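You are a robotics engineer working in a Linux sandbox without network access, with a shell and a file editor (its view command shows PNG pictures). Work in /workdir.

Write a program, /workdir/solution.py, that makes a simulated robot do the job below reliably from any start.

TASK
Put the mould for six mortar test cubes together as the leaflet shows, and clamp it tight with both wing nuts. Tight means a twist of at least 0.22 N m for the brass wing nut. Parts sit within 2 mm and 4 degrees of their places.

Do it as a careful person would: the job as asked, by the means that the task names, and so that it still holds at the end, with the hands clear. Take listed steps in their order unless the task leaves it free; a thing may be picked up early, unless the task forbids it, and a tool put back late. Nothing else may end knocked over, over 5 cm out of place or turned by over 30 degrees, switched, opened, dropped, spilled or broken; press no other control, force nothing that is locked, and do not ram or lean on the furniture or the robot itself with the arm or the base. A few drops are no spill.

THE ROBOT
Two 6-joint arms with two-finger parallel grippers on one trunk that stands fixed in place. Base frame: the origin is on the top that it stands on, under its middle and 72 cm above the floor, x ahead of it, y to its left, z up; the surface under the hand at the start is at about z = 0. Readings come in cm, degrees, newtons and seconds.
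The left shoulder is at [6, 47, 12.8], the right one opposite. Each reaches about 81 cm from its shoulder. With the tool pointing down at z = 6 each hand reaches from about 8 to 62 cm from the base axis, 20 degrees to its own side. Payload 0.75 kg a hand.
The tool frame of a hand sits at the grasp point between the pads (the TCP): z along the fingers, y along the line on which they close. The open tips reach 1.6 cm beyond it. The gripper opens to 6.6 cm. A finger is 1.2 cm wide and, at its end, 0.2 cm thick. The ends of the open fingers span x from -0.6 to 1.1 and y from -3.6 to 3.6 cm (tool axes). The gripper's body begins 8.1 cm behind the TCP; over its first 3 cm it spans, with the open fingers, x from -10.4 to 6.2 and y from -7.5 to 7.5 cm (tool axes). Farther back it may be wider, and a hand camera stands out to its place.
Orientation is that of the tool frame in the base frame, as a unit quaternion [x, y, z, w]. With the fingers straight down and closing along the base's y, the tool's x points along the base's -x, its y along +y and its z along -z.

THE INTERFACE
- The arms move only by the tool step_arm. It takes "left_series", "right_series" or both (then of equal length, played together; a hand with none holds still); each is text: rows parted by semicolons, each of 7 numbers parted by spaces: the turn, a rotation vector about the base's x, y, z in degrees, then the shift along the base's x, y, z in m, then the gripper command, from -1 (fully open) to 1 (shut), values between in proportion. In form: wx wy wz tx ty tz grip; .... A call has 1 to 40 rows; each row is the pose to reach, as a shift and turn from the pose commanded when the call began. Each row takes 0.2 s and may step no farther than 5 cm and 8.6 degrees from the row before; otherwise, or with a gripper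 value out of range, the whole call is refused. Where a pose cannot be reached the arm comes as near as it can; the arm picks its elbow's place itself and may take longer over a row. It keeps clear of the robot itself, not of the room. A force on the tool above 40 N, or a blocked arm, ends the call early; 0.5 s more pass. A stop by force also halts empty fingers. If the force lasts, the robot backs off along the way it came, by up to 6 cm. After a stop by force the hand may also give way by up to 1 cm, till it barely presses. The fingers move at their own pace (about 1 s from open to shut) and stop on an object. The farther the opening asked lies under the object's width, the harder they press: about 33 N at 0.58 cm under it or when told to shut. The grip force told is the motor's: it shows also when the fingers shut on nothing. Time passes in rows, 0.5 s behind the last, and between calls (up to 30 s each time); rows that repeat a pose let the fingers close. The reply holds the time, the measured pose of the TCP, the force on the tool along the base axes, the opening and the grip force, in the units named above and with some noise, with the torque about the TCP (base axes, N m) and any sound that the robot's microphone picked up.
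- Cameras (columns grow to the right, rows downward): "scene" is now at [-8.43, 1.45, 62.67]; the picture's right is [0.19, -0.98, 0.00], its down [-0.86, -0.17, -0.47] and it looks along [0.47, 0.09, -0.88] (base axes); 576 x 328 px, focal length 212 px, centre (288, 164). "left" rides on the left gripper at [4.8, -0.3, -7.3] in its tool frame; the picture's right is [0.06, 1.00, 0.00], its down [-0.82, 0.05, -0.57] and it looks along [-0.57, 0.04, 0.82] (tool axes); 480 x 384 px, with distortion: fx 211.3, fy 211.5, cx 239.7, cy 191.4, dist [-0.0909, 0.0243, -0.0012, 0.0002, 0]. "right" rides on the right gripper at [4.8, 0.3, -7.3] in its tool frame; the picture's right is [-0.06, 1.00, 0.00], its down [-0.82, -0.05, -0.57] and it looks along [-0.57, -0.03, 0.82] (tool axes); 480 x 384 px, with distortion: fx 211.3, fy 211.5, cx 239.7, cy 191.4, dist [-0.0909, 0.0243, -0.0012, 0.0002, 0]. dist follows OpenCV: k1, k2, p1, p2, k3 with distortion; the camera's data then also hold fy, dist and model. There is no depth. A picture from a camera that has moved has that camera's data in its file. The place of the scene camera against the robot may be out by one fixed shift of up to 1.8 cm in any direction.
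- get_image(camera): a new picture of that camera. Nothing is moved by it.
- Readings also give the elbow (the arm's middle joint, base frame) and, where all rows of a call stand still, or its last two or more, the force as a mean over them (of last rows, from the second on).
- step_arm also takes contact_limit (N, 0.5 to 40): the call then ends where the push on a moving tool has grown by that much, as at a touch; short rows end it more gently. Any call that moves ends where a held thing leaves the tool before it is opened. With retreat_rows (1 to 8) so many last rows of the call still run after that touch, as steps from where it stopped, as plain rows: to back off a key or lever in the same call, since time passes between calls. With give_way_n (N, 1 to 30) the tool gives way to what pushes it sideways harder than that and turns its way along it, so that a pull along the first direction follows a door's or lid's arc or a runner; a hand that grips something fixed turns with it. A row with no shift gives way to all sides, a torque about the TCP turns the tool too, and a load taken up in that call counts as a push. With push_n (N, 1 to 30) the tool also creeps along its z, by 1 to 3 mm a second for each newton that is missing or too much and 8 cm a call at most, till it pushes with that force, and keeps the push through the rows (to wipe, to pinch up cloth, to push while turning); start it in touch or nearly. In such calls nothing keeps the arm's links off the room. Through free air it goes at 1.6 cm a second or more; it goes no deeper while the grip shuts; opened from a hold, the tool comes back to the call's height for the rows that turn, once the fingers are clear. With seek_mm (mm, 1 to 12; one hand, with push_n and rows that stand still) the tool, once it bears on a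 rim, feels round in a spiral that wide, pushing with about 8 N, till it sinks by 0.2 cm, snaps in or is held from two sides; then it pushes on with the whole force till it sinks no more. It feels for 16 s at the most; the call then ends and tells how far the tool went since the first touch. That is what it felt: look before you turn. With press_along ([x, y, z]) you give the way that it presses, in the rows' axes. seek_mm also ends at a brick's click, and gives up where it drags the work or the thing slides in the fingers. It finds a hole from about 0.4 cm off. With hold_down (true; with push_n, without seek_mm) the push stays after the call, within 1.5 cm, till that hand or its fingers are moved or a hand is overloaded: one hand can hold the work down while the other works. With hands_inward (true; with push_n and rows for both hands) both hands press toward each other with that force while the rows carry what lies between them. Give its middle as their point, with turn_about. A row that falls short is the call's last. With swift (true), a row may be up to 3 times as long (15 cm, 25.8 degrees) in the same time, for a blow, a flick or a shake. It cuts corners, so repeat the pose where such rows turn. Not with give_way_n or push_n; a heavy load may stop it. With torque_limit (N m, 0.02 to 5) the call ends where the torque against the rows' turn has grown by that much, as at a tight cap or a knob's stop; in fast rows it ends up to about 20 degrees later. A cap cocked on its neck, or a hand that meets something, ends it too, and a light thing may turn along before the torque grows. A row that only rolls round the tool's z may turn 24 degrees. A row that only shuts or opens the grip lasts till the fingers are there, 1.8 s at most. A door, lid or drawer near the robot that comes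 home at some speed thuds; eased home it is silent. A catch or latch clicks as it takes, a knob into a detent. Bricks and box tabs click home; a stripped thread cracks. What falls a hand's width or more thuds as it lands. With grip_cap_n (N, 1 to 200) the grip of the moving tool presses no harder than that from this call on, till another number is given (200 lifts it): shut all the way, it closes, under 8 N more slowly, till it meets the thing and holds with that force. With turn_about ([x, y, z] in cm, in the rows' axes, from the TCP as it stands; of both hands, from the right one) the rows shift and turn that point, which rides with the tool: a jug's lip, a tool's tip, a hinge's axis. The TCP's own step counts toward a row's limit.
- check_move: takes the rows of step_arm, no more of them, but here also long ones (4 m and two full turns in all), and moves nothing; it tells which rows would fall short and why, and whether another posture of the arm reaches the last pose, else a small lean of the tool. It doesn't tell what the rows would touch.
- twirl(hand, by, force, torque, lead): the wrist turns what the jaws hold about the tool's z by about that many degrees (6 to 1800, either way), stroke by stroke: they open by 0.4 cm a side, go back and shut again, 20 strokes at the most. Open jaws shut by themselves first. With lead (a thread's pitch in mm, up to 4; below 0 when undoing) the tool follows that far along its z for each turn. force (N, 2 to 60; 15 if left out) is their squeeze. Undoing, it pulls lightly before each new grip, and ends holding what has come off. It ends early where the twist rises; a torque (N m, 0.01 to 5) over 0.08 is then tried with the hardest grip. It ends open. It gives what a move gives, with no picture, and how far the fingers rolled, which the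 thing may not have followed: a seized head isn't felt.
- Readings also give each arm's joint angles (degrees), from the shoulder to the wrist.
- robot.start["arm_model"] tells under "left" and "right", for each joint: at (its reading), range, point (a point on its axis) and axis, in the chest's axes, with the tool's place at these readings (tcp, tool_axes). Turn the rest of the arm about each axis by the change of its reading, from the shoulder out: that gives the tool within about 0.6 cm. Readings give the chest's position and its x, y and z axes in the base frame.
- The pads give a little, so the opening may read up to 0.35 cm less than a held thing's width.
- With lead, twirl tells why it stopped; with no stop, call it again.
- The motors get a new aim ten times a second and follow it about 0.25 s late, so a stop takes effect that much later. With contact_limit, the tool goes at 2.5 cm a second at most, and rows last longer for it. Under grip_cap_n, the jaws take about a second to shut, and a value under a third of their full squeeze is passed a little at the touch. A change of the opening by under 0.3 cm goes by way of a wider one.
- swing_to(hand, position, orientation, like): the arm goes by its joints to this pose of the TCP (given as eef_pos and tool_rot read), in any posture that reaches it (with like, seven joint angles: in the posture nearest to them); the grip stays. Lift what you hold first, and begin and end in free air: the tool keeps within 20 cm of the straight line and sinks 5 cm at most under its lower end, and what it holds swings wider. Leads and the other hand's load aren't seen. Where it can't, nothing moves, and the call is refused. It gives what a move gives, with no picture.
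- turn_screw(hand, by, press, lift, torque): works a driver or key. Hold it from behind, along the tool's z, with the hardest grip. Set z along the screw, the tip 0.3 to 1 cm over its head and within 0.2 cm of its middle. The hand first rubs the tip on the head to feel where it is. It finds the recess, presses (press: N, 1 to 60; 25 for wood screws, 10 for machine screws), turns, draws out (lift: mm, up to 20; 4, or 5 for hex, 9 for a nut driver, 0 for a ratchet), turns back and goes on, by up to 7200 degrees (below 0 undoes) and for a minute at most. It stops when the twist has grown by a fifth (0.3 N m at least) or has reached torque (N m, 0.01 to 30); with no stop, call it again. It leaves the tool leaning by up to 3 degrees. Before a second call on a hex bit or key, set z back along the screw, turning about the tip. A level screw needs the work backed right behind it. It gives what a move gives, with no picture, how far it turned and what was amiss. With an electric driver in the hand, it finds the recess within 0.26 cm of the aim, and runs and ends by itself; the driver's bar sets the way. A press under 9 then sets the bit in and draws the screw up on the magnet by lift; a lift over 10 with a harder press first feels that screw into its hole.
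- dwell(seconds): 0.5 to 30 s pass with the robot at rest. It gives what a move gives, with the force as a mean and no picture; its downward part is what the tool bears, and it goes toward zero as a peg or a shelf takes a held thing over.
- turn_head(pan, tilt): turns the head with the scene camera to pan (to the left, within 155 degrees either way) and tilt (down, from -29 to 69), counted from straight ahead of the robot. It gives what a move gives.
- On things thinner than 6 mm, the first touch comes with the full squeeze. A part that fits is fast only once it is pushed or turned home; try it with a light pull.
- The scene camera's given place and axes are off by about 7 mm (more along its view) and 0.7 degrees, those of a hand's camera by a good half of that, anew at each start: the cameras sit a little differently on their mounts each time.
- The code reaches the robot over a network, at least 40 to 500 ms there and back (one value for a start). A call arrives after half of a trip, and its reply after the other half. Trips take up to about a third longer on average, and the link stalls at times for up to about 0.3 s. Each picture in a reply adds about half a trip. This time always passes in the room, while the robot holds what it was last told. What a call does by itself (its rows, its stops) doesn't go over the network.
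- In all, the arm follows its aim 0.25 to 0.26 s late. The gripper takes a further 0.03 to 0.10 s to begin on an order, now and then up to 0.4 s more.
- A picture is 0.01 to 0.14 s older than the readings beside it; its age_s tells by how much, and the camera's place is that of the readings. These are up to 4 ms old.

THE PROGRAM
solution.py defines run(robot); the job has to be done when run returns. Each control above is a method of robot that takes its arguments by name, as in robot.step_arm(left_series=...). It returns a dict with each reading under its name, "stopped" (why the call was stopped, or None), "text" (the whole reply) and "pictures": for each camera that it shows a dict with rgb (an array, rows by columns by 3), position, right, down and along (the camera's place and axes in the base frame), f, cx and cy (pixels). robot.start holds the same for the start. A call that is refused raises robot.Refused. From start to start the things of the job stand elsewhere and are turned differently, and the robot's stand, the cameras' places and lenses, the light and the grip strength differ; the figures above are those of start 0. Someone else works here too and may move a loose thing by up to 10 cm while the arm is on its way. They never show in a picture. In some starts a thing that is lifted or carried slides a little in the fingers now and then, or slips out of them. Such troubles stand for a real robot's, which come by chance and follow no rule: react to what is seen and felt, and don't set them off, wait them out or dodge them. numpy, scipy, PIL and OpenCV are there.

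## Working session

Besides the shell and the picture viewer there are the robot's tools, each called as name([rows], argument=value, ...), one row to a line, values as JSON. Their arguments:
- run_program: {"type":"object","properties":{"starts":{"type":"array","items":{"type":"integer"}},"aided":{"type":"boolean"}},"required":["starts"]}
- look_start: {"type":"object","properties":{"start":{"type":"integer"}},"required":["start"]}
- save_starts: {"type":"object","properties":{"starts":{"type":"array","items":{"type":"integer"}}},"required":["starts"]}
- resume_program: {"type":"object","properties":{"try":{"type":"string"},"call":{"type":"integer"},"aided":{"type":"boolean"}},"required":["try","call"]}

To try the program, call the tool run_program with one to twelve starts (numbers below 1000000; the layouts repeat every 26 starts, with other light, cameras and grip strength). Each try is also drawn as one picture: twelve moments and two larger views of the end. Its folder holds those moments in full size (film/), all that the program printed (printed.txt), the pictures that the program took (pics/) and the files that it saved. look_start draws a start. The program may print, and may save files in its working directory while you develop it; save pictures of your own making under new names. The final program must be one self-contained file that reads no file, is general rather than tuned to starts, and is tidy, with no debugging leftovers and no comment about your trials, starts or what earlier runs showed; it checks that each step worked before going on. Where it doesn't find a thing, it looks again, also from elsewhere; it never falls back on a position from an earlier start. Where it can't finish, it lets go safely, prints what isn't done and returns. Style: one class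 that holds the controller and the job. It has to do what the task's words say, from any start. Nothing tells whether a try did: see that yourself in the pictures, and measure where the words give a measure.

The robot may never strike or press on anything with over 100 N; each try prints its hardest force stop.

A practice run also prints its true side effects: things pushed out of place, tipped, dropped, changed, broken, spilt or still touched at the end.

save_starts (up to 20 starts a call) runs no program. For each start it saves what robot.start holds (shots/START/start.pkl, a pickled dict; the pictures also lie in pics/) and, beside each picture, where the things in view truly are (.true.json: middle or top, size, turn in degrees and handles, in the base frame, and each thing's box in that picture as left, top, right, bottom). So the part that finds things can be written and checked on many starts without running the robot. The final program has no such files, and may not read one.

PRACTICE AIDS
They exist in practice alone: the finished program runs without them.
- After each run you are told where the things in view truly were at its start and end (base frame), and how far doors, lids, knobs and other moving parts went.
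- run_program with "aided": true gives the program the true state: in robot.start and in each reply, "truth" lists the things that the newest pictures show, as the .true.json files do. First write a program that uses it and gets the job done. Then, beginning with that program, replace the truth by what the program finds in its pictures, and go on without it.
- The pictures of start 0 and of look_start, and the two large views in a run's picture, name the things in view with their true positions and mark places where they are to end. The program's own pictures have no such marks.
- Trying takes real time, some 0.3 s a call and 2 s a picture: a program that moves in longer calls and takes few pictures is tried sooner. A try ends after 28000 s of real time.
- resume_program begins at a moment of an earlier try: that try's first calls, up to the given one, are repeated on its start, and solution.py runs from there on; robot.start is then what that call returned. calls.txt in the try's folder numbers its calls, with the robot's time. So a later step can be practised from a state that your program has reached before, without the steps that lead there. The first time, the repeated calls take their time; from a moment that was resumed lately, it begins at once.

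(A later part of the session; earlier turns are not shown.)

```bash
cd /workdir; cat src/p4_job.py
```

```text
    # ------------------------------------------------------------------------ finding things

    def overviews(self):
        """Pictures from the head, with both hands lifted out of its way; each further one from elsewhere."""
        pan, tilt = self.robot.start['head pan, tilt']
        for swing, x, y in ((0, 25, 22), (-25, 14, 30), (20, 36, 32)):
            for arm in self.arms.values():
                self.travel(arm, hand_at((x, y * arm.side, 34), -20 * DEG * arm.side))
            self.read(self.robot.turn_head(pan=pan + swing, tilt=tilt))
            yield self.snap()

    def survey(self):
        """Find every part on the table."""
        for picture in self.overviews():
            for kind, count in STOCK.items():
                poses = [pose for score, pose in self.search([picture], kind) if score > 0.5]
                for pose in poses[:count - len(self.all_of(kind))]:
                    pose = level(*pose[:3, 3], wrap(2 * heading(pose)) / 2)
                    thing = self.new_thing(kind, None, pose, ON_TABLE * (2, 2, 1, 1, 1, 5 if kind == 'nut' else 1))
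                    for x, y in RACK_PLACES if kind == 'rack' else ():
                        self.new_thing('partition', thing, level(x, y, RACK_FLOOR), IN_RACK)
            if self.things:
                self.fit(picture)
            missing = [kind for kind, count in STOCK.items() if len(self.all_of(kind)) < count]
            if not missing:
                self.plate, = self.all_of('plate')
                return
        raise RuntimeError('not found: ' + ', '.join(missing))

    def find_plate(self):
        """Look for the mould's base anew."""
        last = self.pose(self.plate)
        for picture in self.overviews():
            self.plate.lost = True
            poses = [level(*pose[:3, 3], heading(last) + wrap(2 * (heading(pose) - heading(last))) / 2)
                     for _, pose in self.search([picture], 'plate', near=last[:3, 3])[:3]]
            self.choose([picture], self.plate, None, poses + [last], ON_TABLE)
            if self.met(self.plate):
                self.doubt(self.plate.span, ON_TABLE / 4)
                return
        raise RuntimeError('the base cannot be found')

    def calibrate(self, arm):
        """Learn the arm's joint offsets and its camera's mount from several views of the plate."""
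        views, good = ((-3, 9, 17, -40, 5), (-4, 5, 14, 10, 0), (0, 4, 13, -90, 5), (2, 14, 13, -100, 28)), 0
        for number, (x, y, z, yaw, lean) in enumerate(3 * views):
            if number in (2, 6) and good < number / 2:
                self.find_plate()
            place = self.pose(self.plate)[:3, 3] + (x, y * arm.side, z)
            self.travel(arm, self.within_reach(arm, hand_at(place, yaw * arm.side * DEG, lean * DEG)))
            self.look(arm, self.plate, with_fingers=good < 3)
            good += self.met(self.plate)
            if good == len(views):
                return
        raise RuntimeError(f'the {arm.name} camera does not see the base')

    def nearest_arm(self, point):
        return min(self.arms.values(), key=lambda arm: np.linalg.norm(point - arm.shoulder))

    def look_round(self, thing, centre):
        """Three pictures of a place, from different sides."""
        arm, pictures = self.nearest_arm(centre), []
        ahead = np.arctan2(*(centre - arm.shoulder)[1::-1])
        for swing, lean in ((50, 15), (0, -15), (-50, 15)):
            pose = hand_at(centre, ahead + swing * DEG, lean * DEG) @ level(2.4, 0, -12.4)
            self.travel(arm, self.within_reach(arm, self.raised(arm, pose)))
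            self.set_fingers(arm, WIDE_OPEN)
            pictures.append(self.keep(self.look(arm), thing))
        return pictures

    @staticmethod
    def look_alikes(thing, pose, foot):
        """Poses with the same outline; of two that cannot be told apart, the one that stood on the given foot."""
        how, middle = HANDLING[thing.kind], thing.shape.middle
        axis, count = how.rolls
        for rolled in [pose @ about(middle, axis * 2 * np.pi * k / count) for k in range(count)]:
            twins = [rolled, rolled @ about(middle, np.pi * X)][:1 + how.flips]
            yield min(twins, key=lambda twin: np.linalg.norm(twin[:2, 3] - foot[:2]) - 10 * twin[2, 2])

    def find(self, thing, likely):
        """Look for a part that has been moved or has fallen; it may lie in any way. Tells the arm that saw it."""
        kind, last, middle = thing.kind, self.pose(thing), thing.shape.middle
        visited, under = [], apply(last, middle) * (1, 1, 0) + 2 * Z
        for picture in self.overviews():
            self.fit(picture)
            leads = [(score, apply(pose, middle)) for score, pose in self.search([picture], kind, tumbled=True)[:6]]
            leads = sorted(leads + [(0.55, under)], key=lambda lead: np.linalg.norm(lead[1] - under) / 50 - lead[0])
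            self.note('leads', [np.r_[score, centre] for score, centre in leads])
            fresh = (centre for _, centre in leads if all(np.linalg.norm(centre - place) > 5 for place in visited))
            for centre in islice(fresh, 3):
                visited.append(centre)
                pictures = self.look_round(thing, centre)
                found = self.search(pictures, kind, near=centre, tumbled=True)[:4]
                self.note('found', [np.r_[score, apply(pose, middle)] for score, pose in found])
                poses = [pose for score, rough in found if score > 0.6 * found[0][0]
                         for pose in self.look_alikes(thing, rough, last[:3, 3])]
                levers = np.sqrt((thing.shape.half ** 2).sum() - thing.shape.half ** 2)
                self.choose(pictures, thing, None, poses + likely, np.r_[0.3, 0.3, 0.3, 0.25 / levers])
                self.note('chosen', self.met(thing), self.seen.support[thing.number], self.pose(thing)[:3].ravel())
                if self.met(thing):
                    return self.nearest_arm(centre)
                thing.lost = True
        raise RuntimeError(f'the {kind} cannot be found')

    def find_lost(self, seats):
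        """Find the parts that went astray, and those near them that they may have knocked out of place."""
        for thing in [thing for thing in self.things if thing.lost]:
            rested = [] if thing.rested is None else [thing.rested]
            self.look(self.find(thing, rested + [self.pose(self.plate) @ seat for seat in seats]))
            for other in [other for other in self.things if other.waits and other is not thing
                          and self.seen.shown[other.number] > 40 and self.seen.support[other.number] < 0.5]:
                other.lost = True
                self.find(other, [self.pose(other)])

    def expect(self, pictures, thing, poses, spread):
        """See that a thing has the first of some poses on the plate, or else one of the others."""
        for choice in (poses[:1], poses):
            self.choose(pictures, thing, self.plate, choice, spread)
            if self.met(thing):
                return
        self.lose(thing)

    def faces_away(self, wall, picture):
        """Turns the belief about an outer wall round, and says so, if its grooves show on the other side."""
        merits, rests = [], (wall.rest @ level(yaw=np.pi), wall.rest)
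        for wall.rest in rests:
            marks = self.marks(picture)
            y = apply(inverse(self.pose(wall)), marks.point)[:, 1]
            near = (marks.owner == wall.number) & (np.abs(y[:, None] - GROOVES).min(1) < 0.36)
            trust = nearest_edges(*edge_peaks(picture, marks, 3), np.zeros(len(y)), 0.6)[1]
            merits.append((trust[near] - 0.6).sum())
        self.note('grooves', merits)
        if merits[0] > merits[1] + 3:
            wall.rest = rests[0]
        return wall.rest is rests[0]

    # ------------------------------------------------------------------------ planning

    @staticmethod
    def grips_off_the_ground(thing, pose, grips):
        """The grips, with fingertips that are near what the thing rests on set just over it."""
        floor = max(0, apply(pose, thing.shape.corners)[:, 2].min())
        for grip in grips:
            tool = pose @ grip.pose
            if thing.kind == 'nut' and abs(tool[2, 1]) < 0.4:
                tool = about(apply(tool, grip.pad), np.cross(tool[:3, 1], unit(tool[:3, 1] * (1, 1, 0)))) @ tool
            fingers = hand_bodies(tool, grip.opening)[:2]
            lift = floor + 0.06 - min(apply(place, body.corners)[:, 2].min() for body, place in fingers)
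            tool = level(z=lift * (-0.4 * (grip.cost > 0) < lift < 0.55)) @ tool
            yield new_grip(inverse(pose) @ tool, grip.width, grip.pad, grip.cost)

    def holds(self, thing, poses, grips, margin, seating=False):
        """The ways in which an arm can reach a thing at one of the poses, each with a cost for how awkward it is."""
        how, holds = HANDLING[thing.kind], []
        rise, steepest = (how.enter + 1.5, how.steepest) if seating else (2.5, STEEPEST)
        for grip, pose in product(grips, poses):
            tool = level(z=rise) @ pose @ grip.pose
            for arm in self.arms.values() if tilt_of(tool) < steepest else ():
                if self.can_reach(arm, tool):
                    backwards = abs(wrap(heading(tool @ DOWN) + arm.side * 60 * DEG)) > 110 * DEG
                    cost = (grip.cost + tilt_of(tool) + 2 * max(0, tilt_of(tool) - 35)
                            + 5 * max(-3, self.excess(arm, tool)) + (50 + 30 * seating) * backwards)
                    holds.append(Record(thing=thing, arm=arm, grip=grip, pose=pose, seating=seating, margin=margin,
                                        cost=cost, free=None))
        return holds

    def is_free(self, hold):
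        """Whether the open hand has room in a hold, and the joints allow it."""
        if hold.free is None:
            pose = level(z=(HANDLING[hold.thing.kind].enter - 1.2) * hold.seating) @ hold.pose
            tool = pose @ hold.grip.pose
            hand = hand_bodies(tool, hold.grip.opening)
            others = self.standing(but=hold.thing) + [(hold.thing.shape, pose), (TRUNK, SAME)]
            hold.free = (cloud_of(hand)[:, 2].min() > 0.02 and cloud_of(hand[2:])[:, 2].min() > 0.8
                         and room(hand, others) > hold.margin and within_limits(hold.arm, tool)
                         and self.clear_of_base(hold.arm, tool, hold.grip.opening, 0.4 + 2 * hold.margin))
        return hold.free

    def free_routes(self, routes):
        """Those lists of holds in which each is free, the easiest first."""
        routes = sorted(routes, key=lambda route: sum(hold.cost for hold in route))
        return (route for route in routes if all(self.is_free(hold) for hold in route))

    def by_one_hand(self, starts, ends):
        routes = [[start, end] for start in starts for end in ends if start.grip is end.grip and start.arm is end.arm]
        return next(self.free_routes(routes), None)

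    def free_spots(self, thing, rotation):
        """Poses on bare table in which a thing rests turned so, the more central ones first."""
        picture = self.look(None)
        camera = inverse(self.locate_camera(picture)[0])
        bare = (np.abs(chroma(picture.image) - picture.table).max(-1) < 0.12) | (picture.image.max(-1) < 90)
        bare, half = bare.astype(np.float32), np.abs(rotation) @ thing.shape.half
        rest = frame(rotation, half * Z - rotation @ thing.shape.middle)
        area = np.stack(np.meshgrid(*(np.linspace(-size, size, 11) for size in half[:2] + 2.5), 0.5), -1).reshape(-1, 3)
        others = [(body, inverse(pose)) for body, pose in self.standing(but=thing)]
        places = sorted(product(range(12, 46, 2), range(-44, 45, 2)), key=lambda at: abs(at[1]) + 0.3 * abs(at[0] - 18))
        for (x, y), yaw in product(places, range(0, 360, 45)):
            points = apply(level(x, y, 0, yaw * DEG), area)
            if (sample(bare, project(picture.lens, apply(camera, points))[None]).mean() > 0.9
                    and np.hypot(*points[:, :2].T).min() > 7
                    and all(np.hypot(*(points - arm.shoulder)[:, :2].T).min() > 14 for arm in self.arms.values())
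                    and not any((np.abs(apply(local, points) - body.middle) < body.half + 0.5).all(1).any()
                                for body, local in others)):
                yield level(x, y, 0, yaw * DEG) @ rest

    def by_table(self, thing, starts, seat_holds):
        """A route to a spot where the thing stands upright and can be taken on to a seat with a usual grip."""
        how, routes = HANDLING[thing.kind], []
        rests = [spin(tilt * DEG * X) for tilt in how.tilts]
        rests = [level(z=-apply(rest, thing.shape.corners)[:, 2].min()) @ rest for rest in rests]
        starts = [start for start in starts
                  if min(tilt_of(rest @ start.grip.pose) for rest in rests) < STEEPEST and self.is_free(start)]
        for spot in islice(self.free_spots(thing, np.eye(3)), 300) if starts and thing.kind != 'partition' else ():
            onward = self.by_one_hand(self.holds(thing, [spot], how.usual, 0.2), seat_holds)
            for rest in rests if onward else ():
                route = self.by_one_hand(starts, self.holds(thing, [spot @ rest], [start.grip for start in starts], 0.2))
                if route:
                    route[1].spot, route[1].cost = spot, route[1].cost + 200 * (1 - rest[2, 2])
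                    routes.append(route + onward)
            if len(routes) >= 24:
                break
        return next((route[:2] for route in self.free_routes(routes)), None)

    def meeting(self, giving, taking, margin):
        """A pose of the thing in the air at which both holds can be had at once, with the hands in a V."""
        first, second = giving.grip, taking.grip
        for openings in ((first.width, second.opening), (first.opening, second.width)):
            if room(hand_bodies(first.pose, openings[0]), hand_bodies(second.pose, openings[1])) < margin:
                return None
        up = -unit(first.pose[:3, 2] + second.pose[:3, 2])
        left = unit(second.pose[:3, 2] - first.pose[:3, 2]) * giving.arm.side
        centred = frame(np.array([np.cross(left, up), left, up])) @ level(*-giving.thing.shape.middle)
        for pitch, yaw in product((-15, 0, -30), (0, 20, -20)):
            pose = level(27, 0, 24, yaw * DEG) @ spin(pitch * DEG * Y) @ centred
            tools = [(hold.arm, pose @ hold.grip.pose @ level(z=-back)) for hold in (giving, taking) for back in (0, 16)]
            if all(self.can_reach(*each) and within_limits(*each) for each in tools):
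                return pose
        return None

    def by_two_hands(self, starts, ends):
        """A route on which one hand passes the thing to the other."""
        easiest = {}
        for end, in self.free_routes([end] for end in ends):
            easiest.setdefault((end.arm.name, id(end.grip)), end)
        routes = [[start, end] for start in starts for end in easiest.values()
< truncated lines 247-453 >
...-------------------------- seating things

    def over(self, arm, seat, height):
        """Where the tool must be for its load to be at a height over a seat on the plate."""
        return self.tool_for(arm, self.pose(self.plate) @ level(z=height) @ seat)

    def offset(self, thing, seat):
        """Shift and turn of a thing from its seat, in the seat's axes."""
        return gap(inverse(self.pose(self.plate) @ seat) @ self.pose(thing), SAME)

    def height_over(self, thing, seat):
        """How far the highest corner of a thing's foot is above its seat."""
        foot = box(thing.shape.low, thing.shape.high * (1, 1, 0))
        return apply(inverse(self.pose(self.plate) @ seat) @ self.pose(thing), foot)[:, 2].max()

    def watch(self, hold, seat):
        """Post the free arm at its own end of the mould, with its camera on a seat."""
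        arm = self.other(hold.arm)
        yaw = -arm.side * 78 * DEG
        place = np.array([seat[0, 3], seat[1, 3] + 6 * arm.side * ('wall' in hold.thing.kind), 13])
        working = [part for rise in (0, 5) for part in hand_bodies(level(z=rise) @ seat @ hold.grip.pose, WIDE_OPEN)]
        for distance in (20, 26, 32):
            pose = hand_at(place - distance * turn(yaw * Z) @ X, yaw, 25 * DEG)
            if room(hand_bodies(pose, WIDE_OPEN), working) > 1.4:
                break
        self.travel(arm, self.pose(self.plate) @ pose)
        self.set_fingers(arm, WIDE_OPEN)
        self.look(arm)

    def bring(self, hold, seat):
        """Carry the load over its seat and have the other hand's camera look on."""
        arm = hold.arm
        for _ in range(3):
            self.travel(arm, self.within_reach(arm, self.over(arm, seat, HANDLING[arm.load.kind].over)))
            self.check_grip(arm)
            self.watch(hold, seat)
            if self.met(self.plate):
                return
            self.find_plate()
        raise RuntimeError('the base is not where it seems to be')

    def approach(self, arm, seat, height):
        """Bring the load down to a height over its seat in short steps, so that no joint turns round at the end."""
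        self.move(arm, self.over(arm, seat, height + 1.3), pace=1.5)
        self.check_grip(arm)
        self.look(self.other(arm))
        for rest in (0.7, 0.35, 0.1, 0, 0):
            self.move(arm, self.over(arm, seat, height + rest), pace=0.3)
            if rest < 0.2 and self.miss(arm, self.over(arm, seat, height))[0] < 0.1:
                break
        self.note('offset', self.offset(arm.load, seat) / np.repeat([1, DEG], 3))

    def lower(self, arm, seat, height):
        """Press the load down towards a height over its seat, and look where it has got to."""
        self.move(arm, self.over(arm, seat, height), pace=0.25, pressing=True)
        self.doubt(self.plate.span, ON_TABLE / 60)
        self.check_load(arm)
        self.note('lowered', height, self.offset(arm.load, seat) / np.repeat([1, DEG], 3))

    def trial_seats(self, arm, seat):
        """The seat, then places round it; a blocked hand slides away from its shoulder, so all lie a little short."""
        inward = unit((apply(inverse(self.pose(self.plate)), arm.shoulder) - seat[:3, 3]) * (1, 1, 0))
        for along, across in ((6, 0), (6, 0), (16, 0), (6, 10), (6, -10), (-5, 0), (18, 10), (18, -10), (0, 0), (25, 0)):
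            yield level(*(along * inward + across * np.cross(Z, inward)) / 100) @ seat

    def enter(self, arm, seat):
        """Get the load started in its seat."""
        thing, how = arm.load, HANDLING[arm.load.kind]
        for trial in 2 * list(self.trial_seats(arm, seat)):
            self.approach(arm, trial, how.enter + 0.3)
            self.lower(arm, trial, how.enter - 0.9)
            if self.height_over(thing, seat) < how.enter - 0.3:
                return
            self.note('BLOCKED')
        self.put_aside(arm)

    def push_home(self, arm, seat):
        """Take the load as deep into its seat as the fingers may go, and let go of it."""
        how, others = HANDLING[arm.load.kind], self.standing()
        free = (height for height in np.arange(how.release, how.enter - 1.0, 0.1)
                if room(hand_bodies(self.over(arm, seat, height), arm.hold.grip.opening), others) > 0.2)
        self.lower(arm, seat, next(free, how.enter - 1.0))
        self.let_go(arm, self.plate, seat, SEATED)

    def see_home(self, hold, seat):
        """Look whether a thing is down in its seat; where it sticks, push it on with the fingertips."""
        arm, thing, how = hold.arm, hold.thing, HANDLING[hold.thing.kind]
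        for _ in range(4):
            self.expect([self.snap(self.other(arm)), self.snap(arm)], thing,
                        [level(z=height) @ seat for height in np.arange(0, how.enter, 0.35)], SEATED * (1, 1, 5, 1, 1, 1))
            self.note('seated?', thing.kind, self.offset(thing, seat) / np.repeat([1, DEG], 3))
            if self.offset(thing, seat)[2] < 0.1 + how.enter / 30:
                return
            down = self.pose(self.plate) @ level(z=thing.shape.high[2] - how.height + 0.5) @ seat @ hold.grip.pose
            self.settle(arm, level(z=how.enter) @ down, 0.2, 0.5)
            self.set_fingers(arm, how.tamp)
            self.move(arm, level(z=-0.5) @ down, pace=0.4, pressing=True)
            self.move(arm, level(z=3) @ down, pace=1.0)
            self.set_fingers(arm, hold.grip.opening)
        raise RuntimeError(f'the {thing.kind} does not go down into its seat')

    # ------------------------------------------------------------------------ the wing nuts

    def unhand_nut(self, hold, seat, held, height):
        """Open the fingers round a nut that is at about this height on its stud, and look how it stands."""
        arm = hold.arm
        yaw = heading(inverse(self.pose(self.plate)) @ self.pose(arm) @ held)
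        arm.load = None
        self.set_fingers(arm, HANDLING['nut'].usual[0].opening)
        picture = self.snap(arm)
        self.expect([picture], hold.thing, [level(*seat[:2, 3], NUT_FOOT + height, yaw + slip * DEG)
                                            for slip in (0, 20, 40, 65, 90, -20, -40, -65)], ON_STUD)
        self.note('nut', self.offset(hold.thing, seat) / np.repeat([1, DEG], 3))
        return picture

    def askew(self, yoke, seat, picture):
        """Whether the picture that was fitted last shows a yoke turned on its stud."""
        if self.seen.support[yoke.number] < 0.72:
            self.choose([picture], yoke, self.plate, [seat @ level(yaw=yaw * DEG) for yaw in (0, 3, -3, 6, -6, 9, -9)],
                        SEATED * (1, 1, 1, 1, 1, 4))
        self.note('yoke', self.seen.support[yoke.number], wrap(2 * self.offset(yoke, seat)[5]) / 2 / DEG)
        return abs(wrap(2 * heading(inverse(self.pose(self.plate)) @ self.pose(yoke))) / 2) > 2.2 * DEG

    def square_up(self, yoke, seat):
        """Shut the fingers across a yoke where it ought to lie, which turns it back, and break off the attempt."""
        places = [self.pose(self.plate) @ seat @ level(x, 0, 0.55) for x in (5, -5)]
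        for hold, in islice(self.free_routes([hold] for hold in self.holds(yoke, places, HANDLING['yoke'].usual, 0)), 1):
            arm, tool = hold.arm, inverse(self.pose(self.plate)) @ hold.pose @ hold.grip.pose
            self.travel(arm, self.pose(self.plate) @ level(z=3) @ tool)
            self.set_fingers(arm, 5)
            self.look(arm)
            for opening in (0, 5):
                self.settle(arm, self.pose(self.plate) @ tool, 0.08, 0.15)
                self.set_fingers(arm, opening)
            self.put(yoke, self.plate, seat, SEATED)
        raise InterruptedError('the yoke lay askew')

    def grip_nut(self, arm, nut, grip):
        """Turn the open hand back to the start of a stroke and shut it on the nut; tells the nut's pose in it."""
        start = self.rolled(arm) + heading(self.pose(arm) @ DOWN) - heading(self.pose(nut) @ grip @ DOWN)
        self.roll(arm, STROKE_END - np.pi + wrap(2 * (start - STROKE_END)) / 2 - self.rolled(arm), 20 * DEG)
        self.look(arm)
        goals = [self.pose(nut) @ half @ grip for half in both_ways(0, 0, 0)]
        self.settle(arm, max(goals, key=lambda goal: goal[:3, 0] @ self.pose(arm)[:3, 0]), 0.15, 0.3)
        held = inverse(self.pose(arm)) @ self.pose(nut)
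        self.set_fingers(arm, 0)
        return held

    def tighten(self, hold, seat):
        """Hold the hub, so that the fingers' edges bear on the wings, and turn till the twist is enough."""
        arm, twists = hold.arm, [0.0, 0.0]
        held = self.grip_nut(arm, hold.thing, level(yaw=np.pi / 2) @ HANDLING['nut'].usual[0].pose @ level(x=-PAD[0]))
        while len(twists) < 28 and min(twists[-2:]) < TIGHT_NM:
            if self.roll(arm, (4 if twists[-1] < TIGHT_NM else 0.5) * DEG, 4 * DEG):
                break
            twists.append(-np.dot(self.reply[arm.name + '_wrist_torque'], self.pose(arm)[:3, 2]))
        self.note('twists', twists, arm.opening)
        self.take_aim(arm)
        self.unhand_nut(hold, seat, level(yaw=-38 * DEG) @ held, 0)
        return min(twists[-2:]) >= TIGHT_NM

    def screw_down(self, hold, seat):
        """Run a nut down its stud by the tips of its wings, half a turn at a time, and tighten it on a square yoke."""
        arm, nut, yoke_seat = hold.arm, hold.thing, level(*seat[:2, 3], YOKE_FOOT)
        yoke = min(self.all_of('yoke'), key=lambda yoke: np.linalg.norm(self.offset(yoke, yoke_seat)[:3]))
        self.unhand_nut(hold, seat, inverse(self.pose(arm)) @ self.pose(nut), self.offset(nut, seat)[2])
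        for _ in range(24):
            held, height = self.grip_nut(arm, nut, HANDLING['nut'].usual[0].pose), self.offset(nut, seat)[2]
            stopped = self.roll(arm, STROKE_END - self.rolled(arm), 8 * DEG, torque_limit=0.15)
            picture = self.unhand_nut(hold, seat, held, height - 0.05)
            snug = stopped and self.offset(nut, seat)[2] < 0.17
            if self.askew(yoke, yoke_seat, picture):
                if snug:
                    self.set_fingers(arm, 0)
                    self.roll(arm, -60 * DEG, 8 * DEG)
                    self.unhand_nut(hold, seat, held, height)
                self.square_up(yoke, yoke_seat)
            if snug and self.tighten(hold, seat):
                self.move(arm, self.within_reach(arm, level(z=4) @ self.pose(arm)), pace=1.0)
                return
        raise RuntimeError('the wing nut does not get tight')

    # ------------------------------------------------------------------------ the steps

    def return_to(self, thing, seats):
        """If a thing is already started in one of the seats, put an open hand over it and tell its hold there."""
        how = HANDLING[thing.kind]
        for seat in seats:
            offset = self.offset(thing, seat)
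            turned = np.linalg.norm(offset[3:5] if thing.kind == 'nut' else offset[3:])
            if np.hypot(*offset[:2]) < 0.4 and offset[2] < how.enter and turned < 6 * DEG:
                holds = self.holds(thing, [self.pose(self.plate) @ seat], how.usual, -0.05, seating=True)
                for hold, in self.free_routes([hold] for hold in holds):
                    self.travel(hold.arm, level(z=how.enter + 1.5) @ hold.pose @ hold.grip.pose)
                    self.set_fingers(hold.arm, hold.grip.opening)
                    self.watch(hold, seat)
                    return hold
        return None

    def mount(self, thing, seats):
        """Put a thing into one of the seats, and tell which."""
        hold = self.return_to(thing, seats) or self.fetch(thing, seats)
        seat = min(seats, key=lambda each: np.abs(self.pose(self.plate) @ each - hold.pose).sum())
        if hold.arm.load:
            self.bring(hold, seat)
            self.enter(hold.arm, seat)
        if thing.kind == 'nut':
            self.screw_down(hold, seat)
        else:
            if hold.arm.load:
                self.push_home(hold.arm, seat)
            self.see_home(hold, seat)
        thing.waits = False
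        return seat

    def fill(self, kind, seats):
        """Put a part of a kind into each seat; an attempt begins anew where a part goes astray."""
        for _ in range(len(seats) + 10):
            with suppress(InterruptedError):
                self.find_lost(seats)
                thing = min((thing for thing in self.all_of(kind) if thing.waits), key=lambda thing: thing.rank)
                used = self.mount(thing, seats)
                seats = [seat for seat in seats if np.abs(seat - used)[:3, 3].max() > 1]
            if not seats:
                return
        raise RuntimeError(f'the {kind} goes astray again and again')

    def prepare(self):
        for arm in self.arms.values():
            self.take_aim(arm)
        self.survey()
        self.calibrate(self.right)
        self.park(self.right)
        self.calibrate(self.left)
        self.checkpoint('ready')

    def fit_walls(self):
        self.fill('middle wall', both_ways(0, 0, PLATE_TOP))
        self.fill('outer wall', [level(-WALL_X, 0, PLATE_TOP), level(WALL_X, 0, PLATE_TOP, np.pi)])
        self.checkpoint('walls')

    def fit_partitions(self):
        """The rack's near row fills the mould's far row, and the other way round, so that each is within reach."""
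        for thing in self.all_of('partition'):
            thing.rank = self.pose(thing)[:2, 3] @ (4, 1)
        for x in (WALL_X / 2, -WALL_X / 2):
            self.fill('partition', [seat for y in GROOVES for seat in both_ways(x, y, PLATE_TOP)])
        self.checkpoint('partitions')

    def fit_yokes(self):
        self.fill('yoke', both_ways(0, -STUD_Y, YOKE_FOOT) + both_ways(0, STUD_Y, YOKE_FOOT))
        self.checkpoint('yokes')

    def fit_nuts(self):
        self.fill('nut', both_ways(0, -STUD_Y, NUT_FOOT) + both_ways(0, STUD_Y, NUT_FOOT))

    def withdraw(self):
        """Put down whatever is still held, open the hands and take them clear of the mould."""
        for arm in self.arms.values():
            with suppress(Exception):
                if arm.load:
                    self.put_aside(arm)
            with suppress(Exception):
                if not arm.load:
                    self.set_fingers(arm, WIDE_OPEN)
                    self.park(arm)

    def run(self):
        steps = [('finding the parts', self.prepare), ('the walls', self.fit_walls),
                 ('the partitions', self.fit_partitions), ('the yokes', self.fit_yokes), ('the wing nuts', self.fit_nuts)]
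        try:
            while steps:
                steps[0][1]()
                steps.pop(0)
            print('The mould is put together and both wing nuts are tight.')
        except Exception as trouble:
            self.note('EXC', __import__('traceback').format_exc())
            print(f'Stopped, as {trouble}. Not done: {", ".join(name for name, _ in steps)}.')
        self.withdraw()


def run(robot):
    MouldJob(robot).run()
```

```bash
cd /workdir; sed -n 245,455p src/p4_job.py
```

```text
            easiest.setdefault((end.arm.name, id(end.grip)), end)
        routes = [[start, end] for start in starts for end in easiest.values()
                  if start.arm is not end.arm and -0.45 < start.grip.pose[:3, 2] @ end.grip.pose[:3, 2] < 0.35]
        return next((route for route in islice(self.free_routes(routes), 4000)
                     if self.meeting(*route, 0.4) is not None), None)

    def aside(self, thing, starts):
        """A route to a free spot, where the thing lies on the side that is nearest to its present underside."""
        rotations = CUBE_TURNS[np.abs(CUBE_TURNS[:, 2]) @ thing.shape.half < 3]
        rotation = rotations[np.argmax(rotations[:, 2] @ self.pose(thing)[2, :3])]
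        starts = [start for start in starts if self.is_free(start)]
        for spot in islice(self.free_spots(thing, rotation), 1000) if starts else ():
            route = self.by_one_hand(starts, self.holds(thing, [spot], [start.grip for start in starts], 0.2))
            if route and np.linalg.norm((spot - self.pose(thing))[:2, 3]) > 10:
                route[1].spot = spot
                return route
        return None

    def route(self, thing, seats):
        """Two holds: how to take a thing, and how to have it at a seat or else at a better place on the table."""
        how, pose = HANDLING[thing.kind], self.pose(thing)
        goals = [self.pose(self.plate) @ seat for seat in seats]
        seat_holds, every = self.holds(thing, goals, how.usual, 0.2, seating=True), how.usual + how.other
        for grips, margin in ((how.usual, 0.2), (every, 0.2), (every, -0.05)):
            moved = list(self.grips_off_the_ground(thing, pose, grips))
            starts, ends = self.holds(thing, [pose], moved, margin), self.holds(thing, goals, moved, 0.2, seating=True)
            starts = [start for start in starts if start.grip.width > 0.9 or margin < 0]
            route = self.by_one_hand(starts, ends) or self.by_table(thing, starts, seat_holds)
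            if route or grips is every and (route := self.by_two_hands(starts, ends)):
                return route
        return self.aside(thing, starts)

    # ------------------------------------------------------------------------ handling things

    def grasp(self, hold, back):
        """Close in on a thing under the hand camera's eye, last from the offset back, and shut the fingers on it."""
        arm, thing, grip = hold.arm, hold.thing, hold.grip

        def goal(part):
            return level(*part * back) @ self.pose(thing) @ grip.pose

        self.set_fingers(arm, grip.opening)
        self.move(arm, goal(1), pace=1.5)
        self.look(arm, thing)
        if not self.met(thing):
            return False
        self.settle(arm, goal(1), 0.2, 0.4)
        self.move(arm, goal(0.05), pace=0.8)
        self.look(arm)
        self.settle(arm, goal(0), 0.1, 0.12)
        if max(self.miss(arm, goal(0))) > 0.5:
            return False
        held = inverse(self.pose(arm)) @ self.pose(thing)
        self.set_fingers(arm, 0)
        self.note('grip', thing.kind, arm.opening, gap(held, inverse(grip.pose)) / np.repeat([1, DEG], 3))
        if thing.kind == 'partition' and abs(arm.opening + 0.1 - (10.5 - grip.width)) < 0.25:
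            self.set_fingers(arm, WIDE_OPEN)
            thing.rest = thing.rest @ about(thing.shape.middle, np.pi / 2 * Y)
            self.doubt(thing.span, IN_HAND * 2)
            raise InterruptedError('the partition has its other side across the fingers')
        if abs(arm.opening - grip.width + 0.15) > 0.4:
            self.set_fingers(arm, grip.opening)
            return False
        squared = about(grip.pad, np.cross((held @ grip.pose)[:3, 1], Y)) @ held
        self.put(thing, arm, level(y=-(squared @ grip.pose)[1, 3]) @ squared, IN_HAND, pivot=level(*grip.pad))
        arm.load, arm.hold = thing, hold
        self.look(arm)
        return True

    def take(self, hold):
        """Pick a thing up and lift it a little."""
        arm, thing, tool = hold.arm, hold.thing, hold.pose @ hold.grip.pose
        up = unit(Z - tool[:3, 1] * tool[2, 1])
        tips = cloud_of(hand_bodies(tool, hold.grip.opening)[:2])[:, 2].min()
        clear = apply(hold.pose, thing.shape.corners)[:, 2].max() + 0.8 - tips
        self.travel(arm, self.within_reach(arm, level(*(clear + 3) * up) @ tool))
        self.set_fingers(arm, WIDE_OPEN)
        if thing.parent is None:
            self.doubt(thing.span, np.array([0.3, 0.3, 0, 0, 0, 0.3 / thing.shape.half.max()]), thing.pivot[:3, :3].T)
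        picture = self.look(arm, thing)
        if not self.met(thing):
            self.lose(thing)
        if thing.kind == 'outer wall' and self.faces_away(thing, picture):
            raise InterruptedError('the wall faces the other way')
        thing.rested = self.pose(thing)
        if not self.grasp(hold, clear * up):
            self.lose(thing)
        self.move(arm, level(z=2.2) @ self.pose(arm), pace=0.8)
        self.doubt(arm.wobble, WOBBLE)
        self.check_load(arm)

    def check_load(self, arm):
        """Look how the load sits in the fingers now; tells whether it was seen."""
        for spread in (IN_HAND, SLID):
            self.doubt(arm.load.span, spread)
            self.look(arm, arm.load)
            if self.met(arm.load):
                break
        return self.met(arm.load)

    def check_grip(self, arm):
        """Put the load aside if it does not show in the fingers, or has swung round in them."""
        if not self.check_load(arm) or angle_between(self.as_held(arm).grip.pose, arm.hold.grip.pose) > 15 * DEG:
            self.put_aside(arm)

    def tool_for(self, arm, pose):
        """Where the tool must be for its load to have this pose."""
        return pose @ inverse(self.pose(arm.load)) @ self.pose(arm)

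    def let_go(self, arm, parent, pose, spread):
        thing, arm.load = arm.load, None
        self.set_fingers(arm, arm.hold.grip.opening)
        self.put(thing, parent, pose, spread)
        self.doubt(arm.wobble, WOBBLE)
        self.move(arm, self.within_reach(arm, level(z=3.5) @ self.pose(arm)), pace=1.0)

    def set_down(self, hold):
        """Put the load on the table; where it has swung round in the fingers, the table turns it back."""
        arm, planned = hold.arm, hold.pose @ hold.grip.pose

        def goal():
            """The tool's pose at the end, and how far the load would then hang under the table."""
            tool = self.tool_for(arm, hold.pose)
            if angle_between(tool, planned) > 10 * DEG:
                tool = frame(planned[:3, :3], apply(tool, hold.grip.pad)) @ level(*-hold.grip.pad)
            corners = apply(tool @ inverse(self.pose(arm)) @ self.pose(arm.load), arm.load.shape.corners)
            return tool, max(0, -corners[:, 2].min())

        tool, hanging = goal()
        self.travel(arm, self.within_reach(arm, level(z=3 + hanging) @ tool))
        self.check_load(arm)
        tool, hanging = goal()
        self.settle(arm, level(z=0.8 + hanging) @ tool, 0.3, 0.2)
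        self.move(arm, level(z=-0.15) @ tool, pace=0.3, pressing=True)
        self.let_go(arm, None, level(*(self.pose(arm) - tool)[:2, 3]) @ hold.spot, ON_TABLE / 4)
        self.look(arm)

    def as_held(self, arm):
        """The arm's hold on its load as it is now."""
        grip = arm.hold.grip
        grip = new_grip(inverse(self.pose(arm.load)) @ self.pose(arm), grip.width, grip.pad)
        return Record(thing=arm.load, arm=arm, grip=grip, cost=0, free=True)

    def put_aside(self, arm):
        """Set the load down at a free spot, or else where it was taken, and break off the present attempt."""
        thing, planned = arm.load, Record(arm=arm, grip=arm.hold.grip, cost=100, free=True)
        route = self.aside(thing, [self.as_held(arm), planned])
        self.set_down(route[1] if route else Record(arm=arm, grip=planned.grip, pose=thing.rested, spot=thing.rested))
        raise InterruptedError(f'the {thing.kind} was put down again')

    def hand_over(self, giver, taking):
        """Hold the load up for the other hand, and let that take it."""
        thing, taker = giver.load, taking.arm
        meeting = self.meeting(self.as_held(giver), taking, 0.1)
        if meeting is None:
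            self.put_aside(giver)
        self.park(taker)
        self.set_fingers(taker, WIDE_OPEN)
        self.travel(giver, self.tool_for(giver, meeting))
        self.check_load(giver)
        tool = self.pose(thing) @ taking.grip.pose
        self.move(taker, frame(tool[:3, :3], self.pose(taker)[:3, 3] + 12 * Z), tool @ level(z=-16), tool @ level(z=-7))
        self.doubt(taker.wobble, 3 * WOBBLE)
        self.look(taker, thing)
        taken = self.met(thing) and self.grasp(taking, -3.5 * tool[:3, 2])
        leaving = giver if taken else taker
        leaving.load = None
        self.set_fingers(leaving, giver.hold.grip.opening if taken else taking.grip.opening)
        self.move(leaving, self.pose(leaving) @ level(z=-4), pace=0.8)
        self.move(leaving, self.pose(leaving) @ level(z=-12))
        self.park(leaving)
        if not taken:
            self.put_aside(giver)
        self.check_load(taker)

    def make_room(self, thing):
        """Clear away the part that lies nearest to a thing, and break off the attempt; a like part is used first."""
        cloud = cKDTree(cloud_of([(thing.shape, self.pose(thing))]))
        near = [(cloud.query(cloud_of([(other.shape, self.pose(other))]))[0].min(), other)
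                for other in self.things if other.waits and other is not thing]
        distance, other = min(near, key=lambda each: each[0], default=(np.inf, None))
        self.note('make room', distance, other and other.kind)
        if distance < 5 and other.kind == thing.kind:
            other.rank = thing.rank - 1
            raise InterruptedError(f'another {thing.kind} is in the way')
        if distance < 5:
            how, pose = HANDLING[other.kind], self.pose(other)
            grips = self.grips_off_the_ground(other, pose, how.usual + how.other)
            if route := self.aside(other, self.holds(other, [pose], grips, 0.1)):
                self.take(route[0])
                self.set_down(route[1])
                raise InterruptedError(f'the {other.kind} was in the way')
        raise RuntimeError(f'no hand can bring the {thing.kind} to its place')

    def fetch(self, thing, seats):
        """Get a thing into a hand that can bring it to one of the seats; tells the hold that it will have there."""
        for _ in range(4):
            start, end = self.route(thing, seats) or self.make_room(thing)
            self.note('plan', thing.kind, start.arm.name, tilt_of(start.pose @ start.grip.pose), start.grip.width, start.grip.cost,
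                      end.arm.name, tilt_of(end.pose @ end.grip.pose), end.grip.width, end.grip.cost, end.seating, end.pose[:3, 3])
            self.take(start)
            if end.arm is not start.arm:
                self.hand_over(start.arm, end)
            if end.seating:
                return end
            self.set_down(end)
        raise RuntimeError(f'the {thing.kind} cannot be taken so that it reaches its place')

    # ------------------------------------------------------------------------ seating things

    def over(self, arm, seat, height):
```

```bash
cd /workdir; cat src/p3_motion.py
```

```text
    # ------------------------------------------------------------------------ moving

    def swing(self, arm, joints):
        """Go by the joints to these angles; the commanded pose is then known exactly."""
        pose = forward(arm, joints + SAG)[0]
        with suppress(self.robot.Refused):
            self.read(self.robot.swing_to(hand=arm.name, position=pose[:3, 3].tolist(),
                                          orientation=Rotation.from_matrix(pose[:3, :3]).as_quat().tolist(),
                                          like=np.insert(joints / DEG, 2, 0).tolist()))
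            arm.aim, arm.sag = joints + SAG, SAG

    def take_aim(self, arm):
        """After a stop, or at the start: command the pose that the arm already has."""
        arm.aim, arm.sag = arm.joints, SAG
        self.swing(arm, arm.joints)

    @staticmethod
    def series(arm, aims, grip):
        """The robot's rows that lead the commanded pose through sets of joint angles."""
        origin = forward(arm, arm.aim)[0]
        steps = [gap(forward(arm, aim)[0], origin) for aim in aims]
        rows = [np.r_[step[3:] / DEG, step[:3] / 100, grip] for step in steps]
        return {arm.name + '_series': ';'.join(' '.join(f'{value:.6f}' for value in row) for row in rows)}

    def send(self, arm, aims, **limits):
        """Play one row for each set of joint angles; tells why the call was stopped, if it was."""
        self.read(self.robot.step_arm(**self.series(arm, aims, arm.grip), **limits))
        arm.aim, stopped = aims[-1], self.reply['stopped']
        if stopped:
            self.take_aim(arm)
        if arm.load and (arm.opening < arm.hold.grip.width / 2 or 'left the tool' in (stopped or '')):
            self.lose(arm.load)
        return stopped

    def play(self, arm, path, pressing=False, **limits):
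        """Send the joints along a path, aiming ahead by each one's sag and by the dead band it has to take up."""
        for first in range(0, len(path), 26):
            aims, last = [arm.aim], arm.joints
            slack = old_slack = np.clip(arm.aim - arm.sag - last, -arm.band, arm.band)
            for joints in path[first:first + 26]:
                slack, last = np.clip(slack + 20 * (joints - last), -arm.band, arm.band), joints
                step = gap(forward(arm, joints + arm.sag + slack)[0], forward(arm, aims[-1])[0])
                parts = int(max(np.linalg.norm(step[:3]) / 4.6, np.linalg.norm(step[3:]) / (8.2 * DEG))) + 1
                aims += list(np.linspace(aims[-1], joints + arm.sag + slack, parts + 1)[1:])
            stopped = self.send(arm, aims[1:] + aims[-1:], **limits)
            if stopped:
                return stopped
            lag, taken_up = arm.aim - arm.sag - arm.joints, np.abs(slack) > 0.99 * arm.band
            surprise = (lag - np.where(taken_up, slack, np.clip(lag, -arm.band, arm.band))) * (not pressing)
            if np.abs(surprise).max() > 3 * DEG:
                self.take_aim(arm)
                return 'it fell short'
            if len(path) < 6:
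                turned = taken_up & (slack * old_slack < 0)
                arm.band = np.clip(arm.band + 0.12 * turned * surprise * np.sign(slack), DEAD_BAND / 2, DEAD_BAND * 2)
            arm.sag = arm.sag + 0.6 * surprise
        return None

    def joints_for(self, arm, pose, joints):
        offsets = self.state[arm.offsets]
        return backward(arm, pose @ inverse(nudge(self.state[arm.wobble])), joints + offsets) - offsets

    def arc(self, arm, joints, goal):
        """Joint angles that lead evenly to a pose, lifted where they would take the tool too low."""
        last = self.joints_for(arm, goal, usual_joints(arm, goal))
        path, top = [], max(goal[2, 3], forward(arm, joints)[0][2, 3])
        for part in eased(np.abs(last - joints).max() / (4 * DEG))[:-1]:
            between = joints + part * (last - joints)
            pose = forward(arm, between)[0]
            lift = np.clip(self.raised(arm, pose)[2, 3] - pose[2, 3], 0, max(0, top - pose[2, 3]))
            path.append(backward(arm, level(z=lift) @ pose, between))
        return path + [last]

    def path(self, arm, goals, pace):
        """Joint angles that take the tool through true poses: along straight lines, where the joints allow it."""
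        start, path = self.pose(arm), [arm.joints]
        for goal in goals:
            part = [path[-1]]
            for pose in line(arm, start, goal, pace):
                part.append(self.joints_for(arm, pose, part[-1]))
            awkward = pace > 2 and not all(usual_posture(arm, joints) for joints in part[1:])
            path += self.arc(arm, path[-1], goal) if awkward and within_limits(arm, goal) else part[1:]
            start = goal
        return path[1:]

    def move(self, arm, *goals, pace=3.2, **options):
        return self.play(arm, self.path(arm, goals, pace), **options)

    def miss(self, arm, goal):
        """How far, sideways and in height, the fingertips or the foot of the load are off their goal."""
        points = np.array([(0.3, 3, 1.6), (0.3, -3, 1.6), (0.3, 0, -3)])
        if arm.load:
            foot = box(arm.load.shape.low, arm.load.shape.high * (1, 1, 0.5))
            points = apply(inverse(self.pose(arm)) @ self.pose(arm.load), foot)
        errors = apply(goal, points) - apply(self.pose(arm), points)
        return np.hypot(*errors[:, :2].T).max(), np.abs(errors[:, 2]).max()

    def settle(self, arm, goal, sideways, height):
        """Correct the tool until its readings put it at the goal."""
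        for _ in range(5):
            if np.all(np.less(self.miss(arm, goal), (sideways, height))):
                return
            self.move(arm, goal, pace=1.5)

    @staticmethod
    def rolled(arm):
        """The last joint's angle, counted clockwise as seen from behind the tool."""
        return arm.joints[5] * np.sign(arm.axes[5] @ arm.home_tool[:3, 2])

    def roll(self, arm, angle, pace, **limits):
        """Turn the last joint, clockwise as seen from behind; the shoulder is eased off, lest it creep meanwhile."""
        start = np.where(np.arange(6) == 1, arm.joints + arm.sag, arm.aim)
        step = angle * np.sign(arm.axes[5] @ arm.home_tool[:3, 2]) * np.eye(6)[5]
        aims = list(np.linspace(start, start + step, int(abs(angle) / pace) + 2))
        return self.send(arm, aims + aims[-1:] * 2, **limits)

    def set_fingers(self, arm, opening):
        if grip_command(opening) != arm.grip:
            arm.grip = grip_command(opening)
            self.send(arm, [arm.aim] * 2)

    @staticmethod
    def excess(arm, pose):
        """By how much the wrist would have to stretch beyond its reach."""
        return np.linalg.norm(wrist_from_shoulder(arm, pose)) - WRIST_REACH

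    def within_reach(self, arm, pose):
        """The pose, drawn towards the shoulder or away from it as far as it has to be."""
        outward = (pose[:3, 3] - arm.shoulder) * (1, 1, 0)
        pose = level(*unit(outward) * max(0, NEAREST - np.linalg.norm(outward))) @ pose
        for _ in range(3):
            inward = -unit(wrist_from_shoulder(arm, pose) * (1, 1, 0))
            pose = level(*inward * max(0, self.excess(arm, pose) + 0.5)) @ pose
        return pose

    def can_reach(self, arm, pose):
        return self.excess(arm, pose) < 0 and abs(hand_angles(arm, pose)[0] - bearing(arm, pose)) < 160 * DEG

    def clear_of_base(self, arm, pose, opening, margin):
        """Whether the robot lets the hand come this near to the arm's own base, and nearer by a margin."""
        if np.hypot(*(cloud_of(hand_bodies(pose, opening)) - arm.shoulder)[:, :2].T).min() > 13.5:
            return True
        pose = level(*unit((arm.shoulder - pose[:3, 3]) * (1, 1, 0)) * margin) @ pose
        path = self.path(arm, [frame(pose[:3, :3], (27, 28 * arm.side, 20)), level(z=8) @ pose, pose], 5)
        aims = [joints + arm.sag for joints in path[::-3][::-1]]
        return 'fall short' not in self.robot.check_move(**self.series(arm, aims, grip_command(opening)))['text']

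    def raised(self, arm, *poses):
        """The first pose, lifted till the hand and its load pass over everything in all of them."""
        corners = [apply(pose, body.corners) for body, pose in hand_bodies(SAME, WIDE_OPEN)]
        if arm.load:
            corners.append(apply(inverse(self.pose(arm)) @ self.pose(arm.load), arm.load.shape.corners))
        lowest = min(apply(pose, np.vstack(corners))[:, 2].min() for pose in poses)
        tallest = max([apply(pose, body.corners)[:, 2].max() for body, pose in self.standing()] + [STUD_TOP])
        return level(z=max(0, tallest + 1.8 - lowest)) @ poses[0]

    def standing(self, but=None):
        """The shapes and poses of the things that no hand holds."""
        return [(thing.shape, self.pose(thing)) for thing in self.things
                if thing is not but and not thing.lost and not hasattr(thing.parent, 'joints')]

    def way(self, arm, goal):
        """Poses that lead to a goal over the top of everything; large turns are made in the open."""
        start = self.pose(arm)
        stops = [self.within_reach(arm, self.raised(arm, pose)) for pose in (start, goal)]
        (yaw, tilt), (last_yaw, last_tilt) = hand_angles(arm, start), hand_angles(arm, goal)
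        if np.hypot(last_yaw - yaw, np.linalg.norm(last_tilt - tilt)) > 60 * DEG:
            ends = [frame(stop[:3, :3], (25, 20 * arm.side, max(stop[2, 3] for stop in stops))) for stop in stops]
            place = self.raised(arm, *line(arm, *ends, 3))[:3, 3]
            turning = [self.within_reach(arm, frame(end[:3, :3], place)) for end in ends]
            stops[1:1] = [stop for stop in turning if within_limits(arm, stop)]
        path = [start]
        for stop in stops + [goal]:
            if np.abs(gap(stop, path[-1]) * np.repeat([1, 20], 3)).max() > 0.3:
                path.append(stop)
        return path[1:]

    def travel(self, arm, goal):
        """Go to a pose, with the other arm out of the way; after a stop, draw back and try once more."""
        other = self.other(arm)
        for _ in range(2):
            path = self.way(arm, goal)
            if any((stop[1, 3] - self.pose(other)[1, 3]) * arm.side < 16 for stop in path[1:] + [goal]):
                self.park(other)
            stopped = self.move(arm, *path)
            if not stopped:
                if np.delete(np.abs(arm.sag - SAG), 1).max() > 0.9 * DEG:
                    self.swing(arm, self.joints_for(arm, goal, arm.joints))
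                return
            self.move(arm, self.within_reach(arm, level(0, 2 * arm.side, 5) @ self.pose(arm)), pace=1.5)
            if not usual_posture(arm, arm.joints):
                self.swing(arm, usual_joints(arm, hand_at((27, 28 * arm.side, 26), -55 * DEG * arm.side)))
        raise RuntimeError(f'the {arm.name} arm was stopped on its way: {stopped}')

    def other(self, arm):
        return self.right if arm is self.left else self.left

    def park(self, arm):
        self.travel(arm, hand_at((23, 28 * arm.side, 22), -55 * DEG * arm.side))
```

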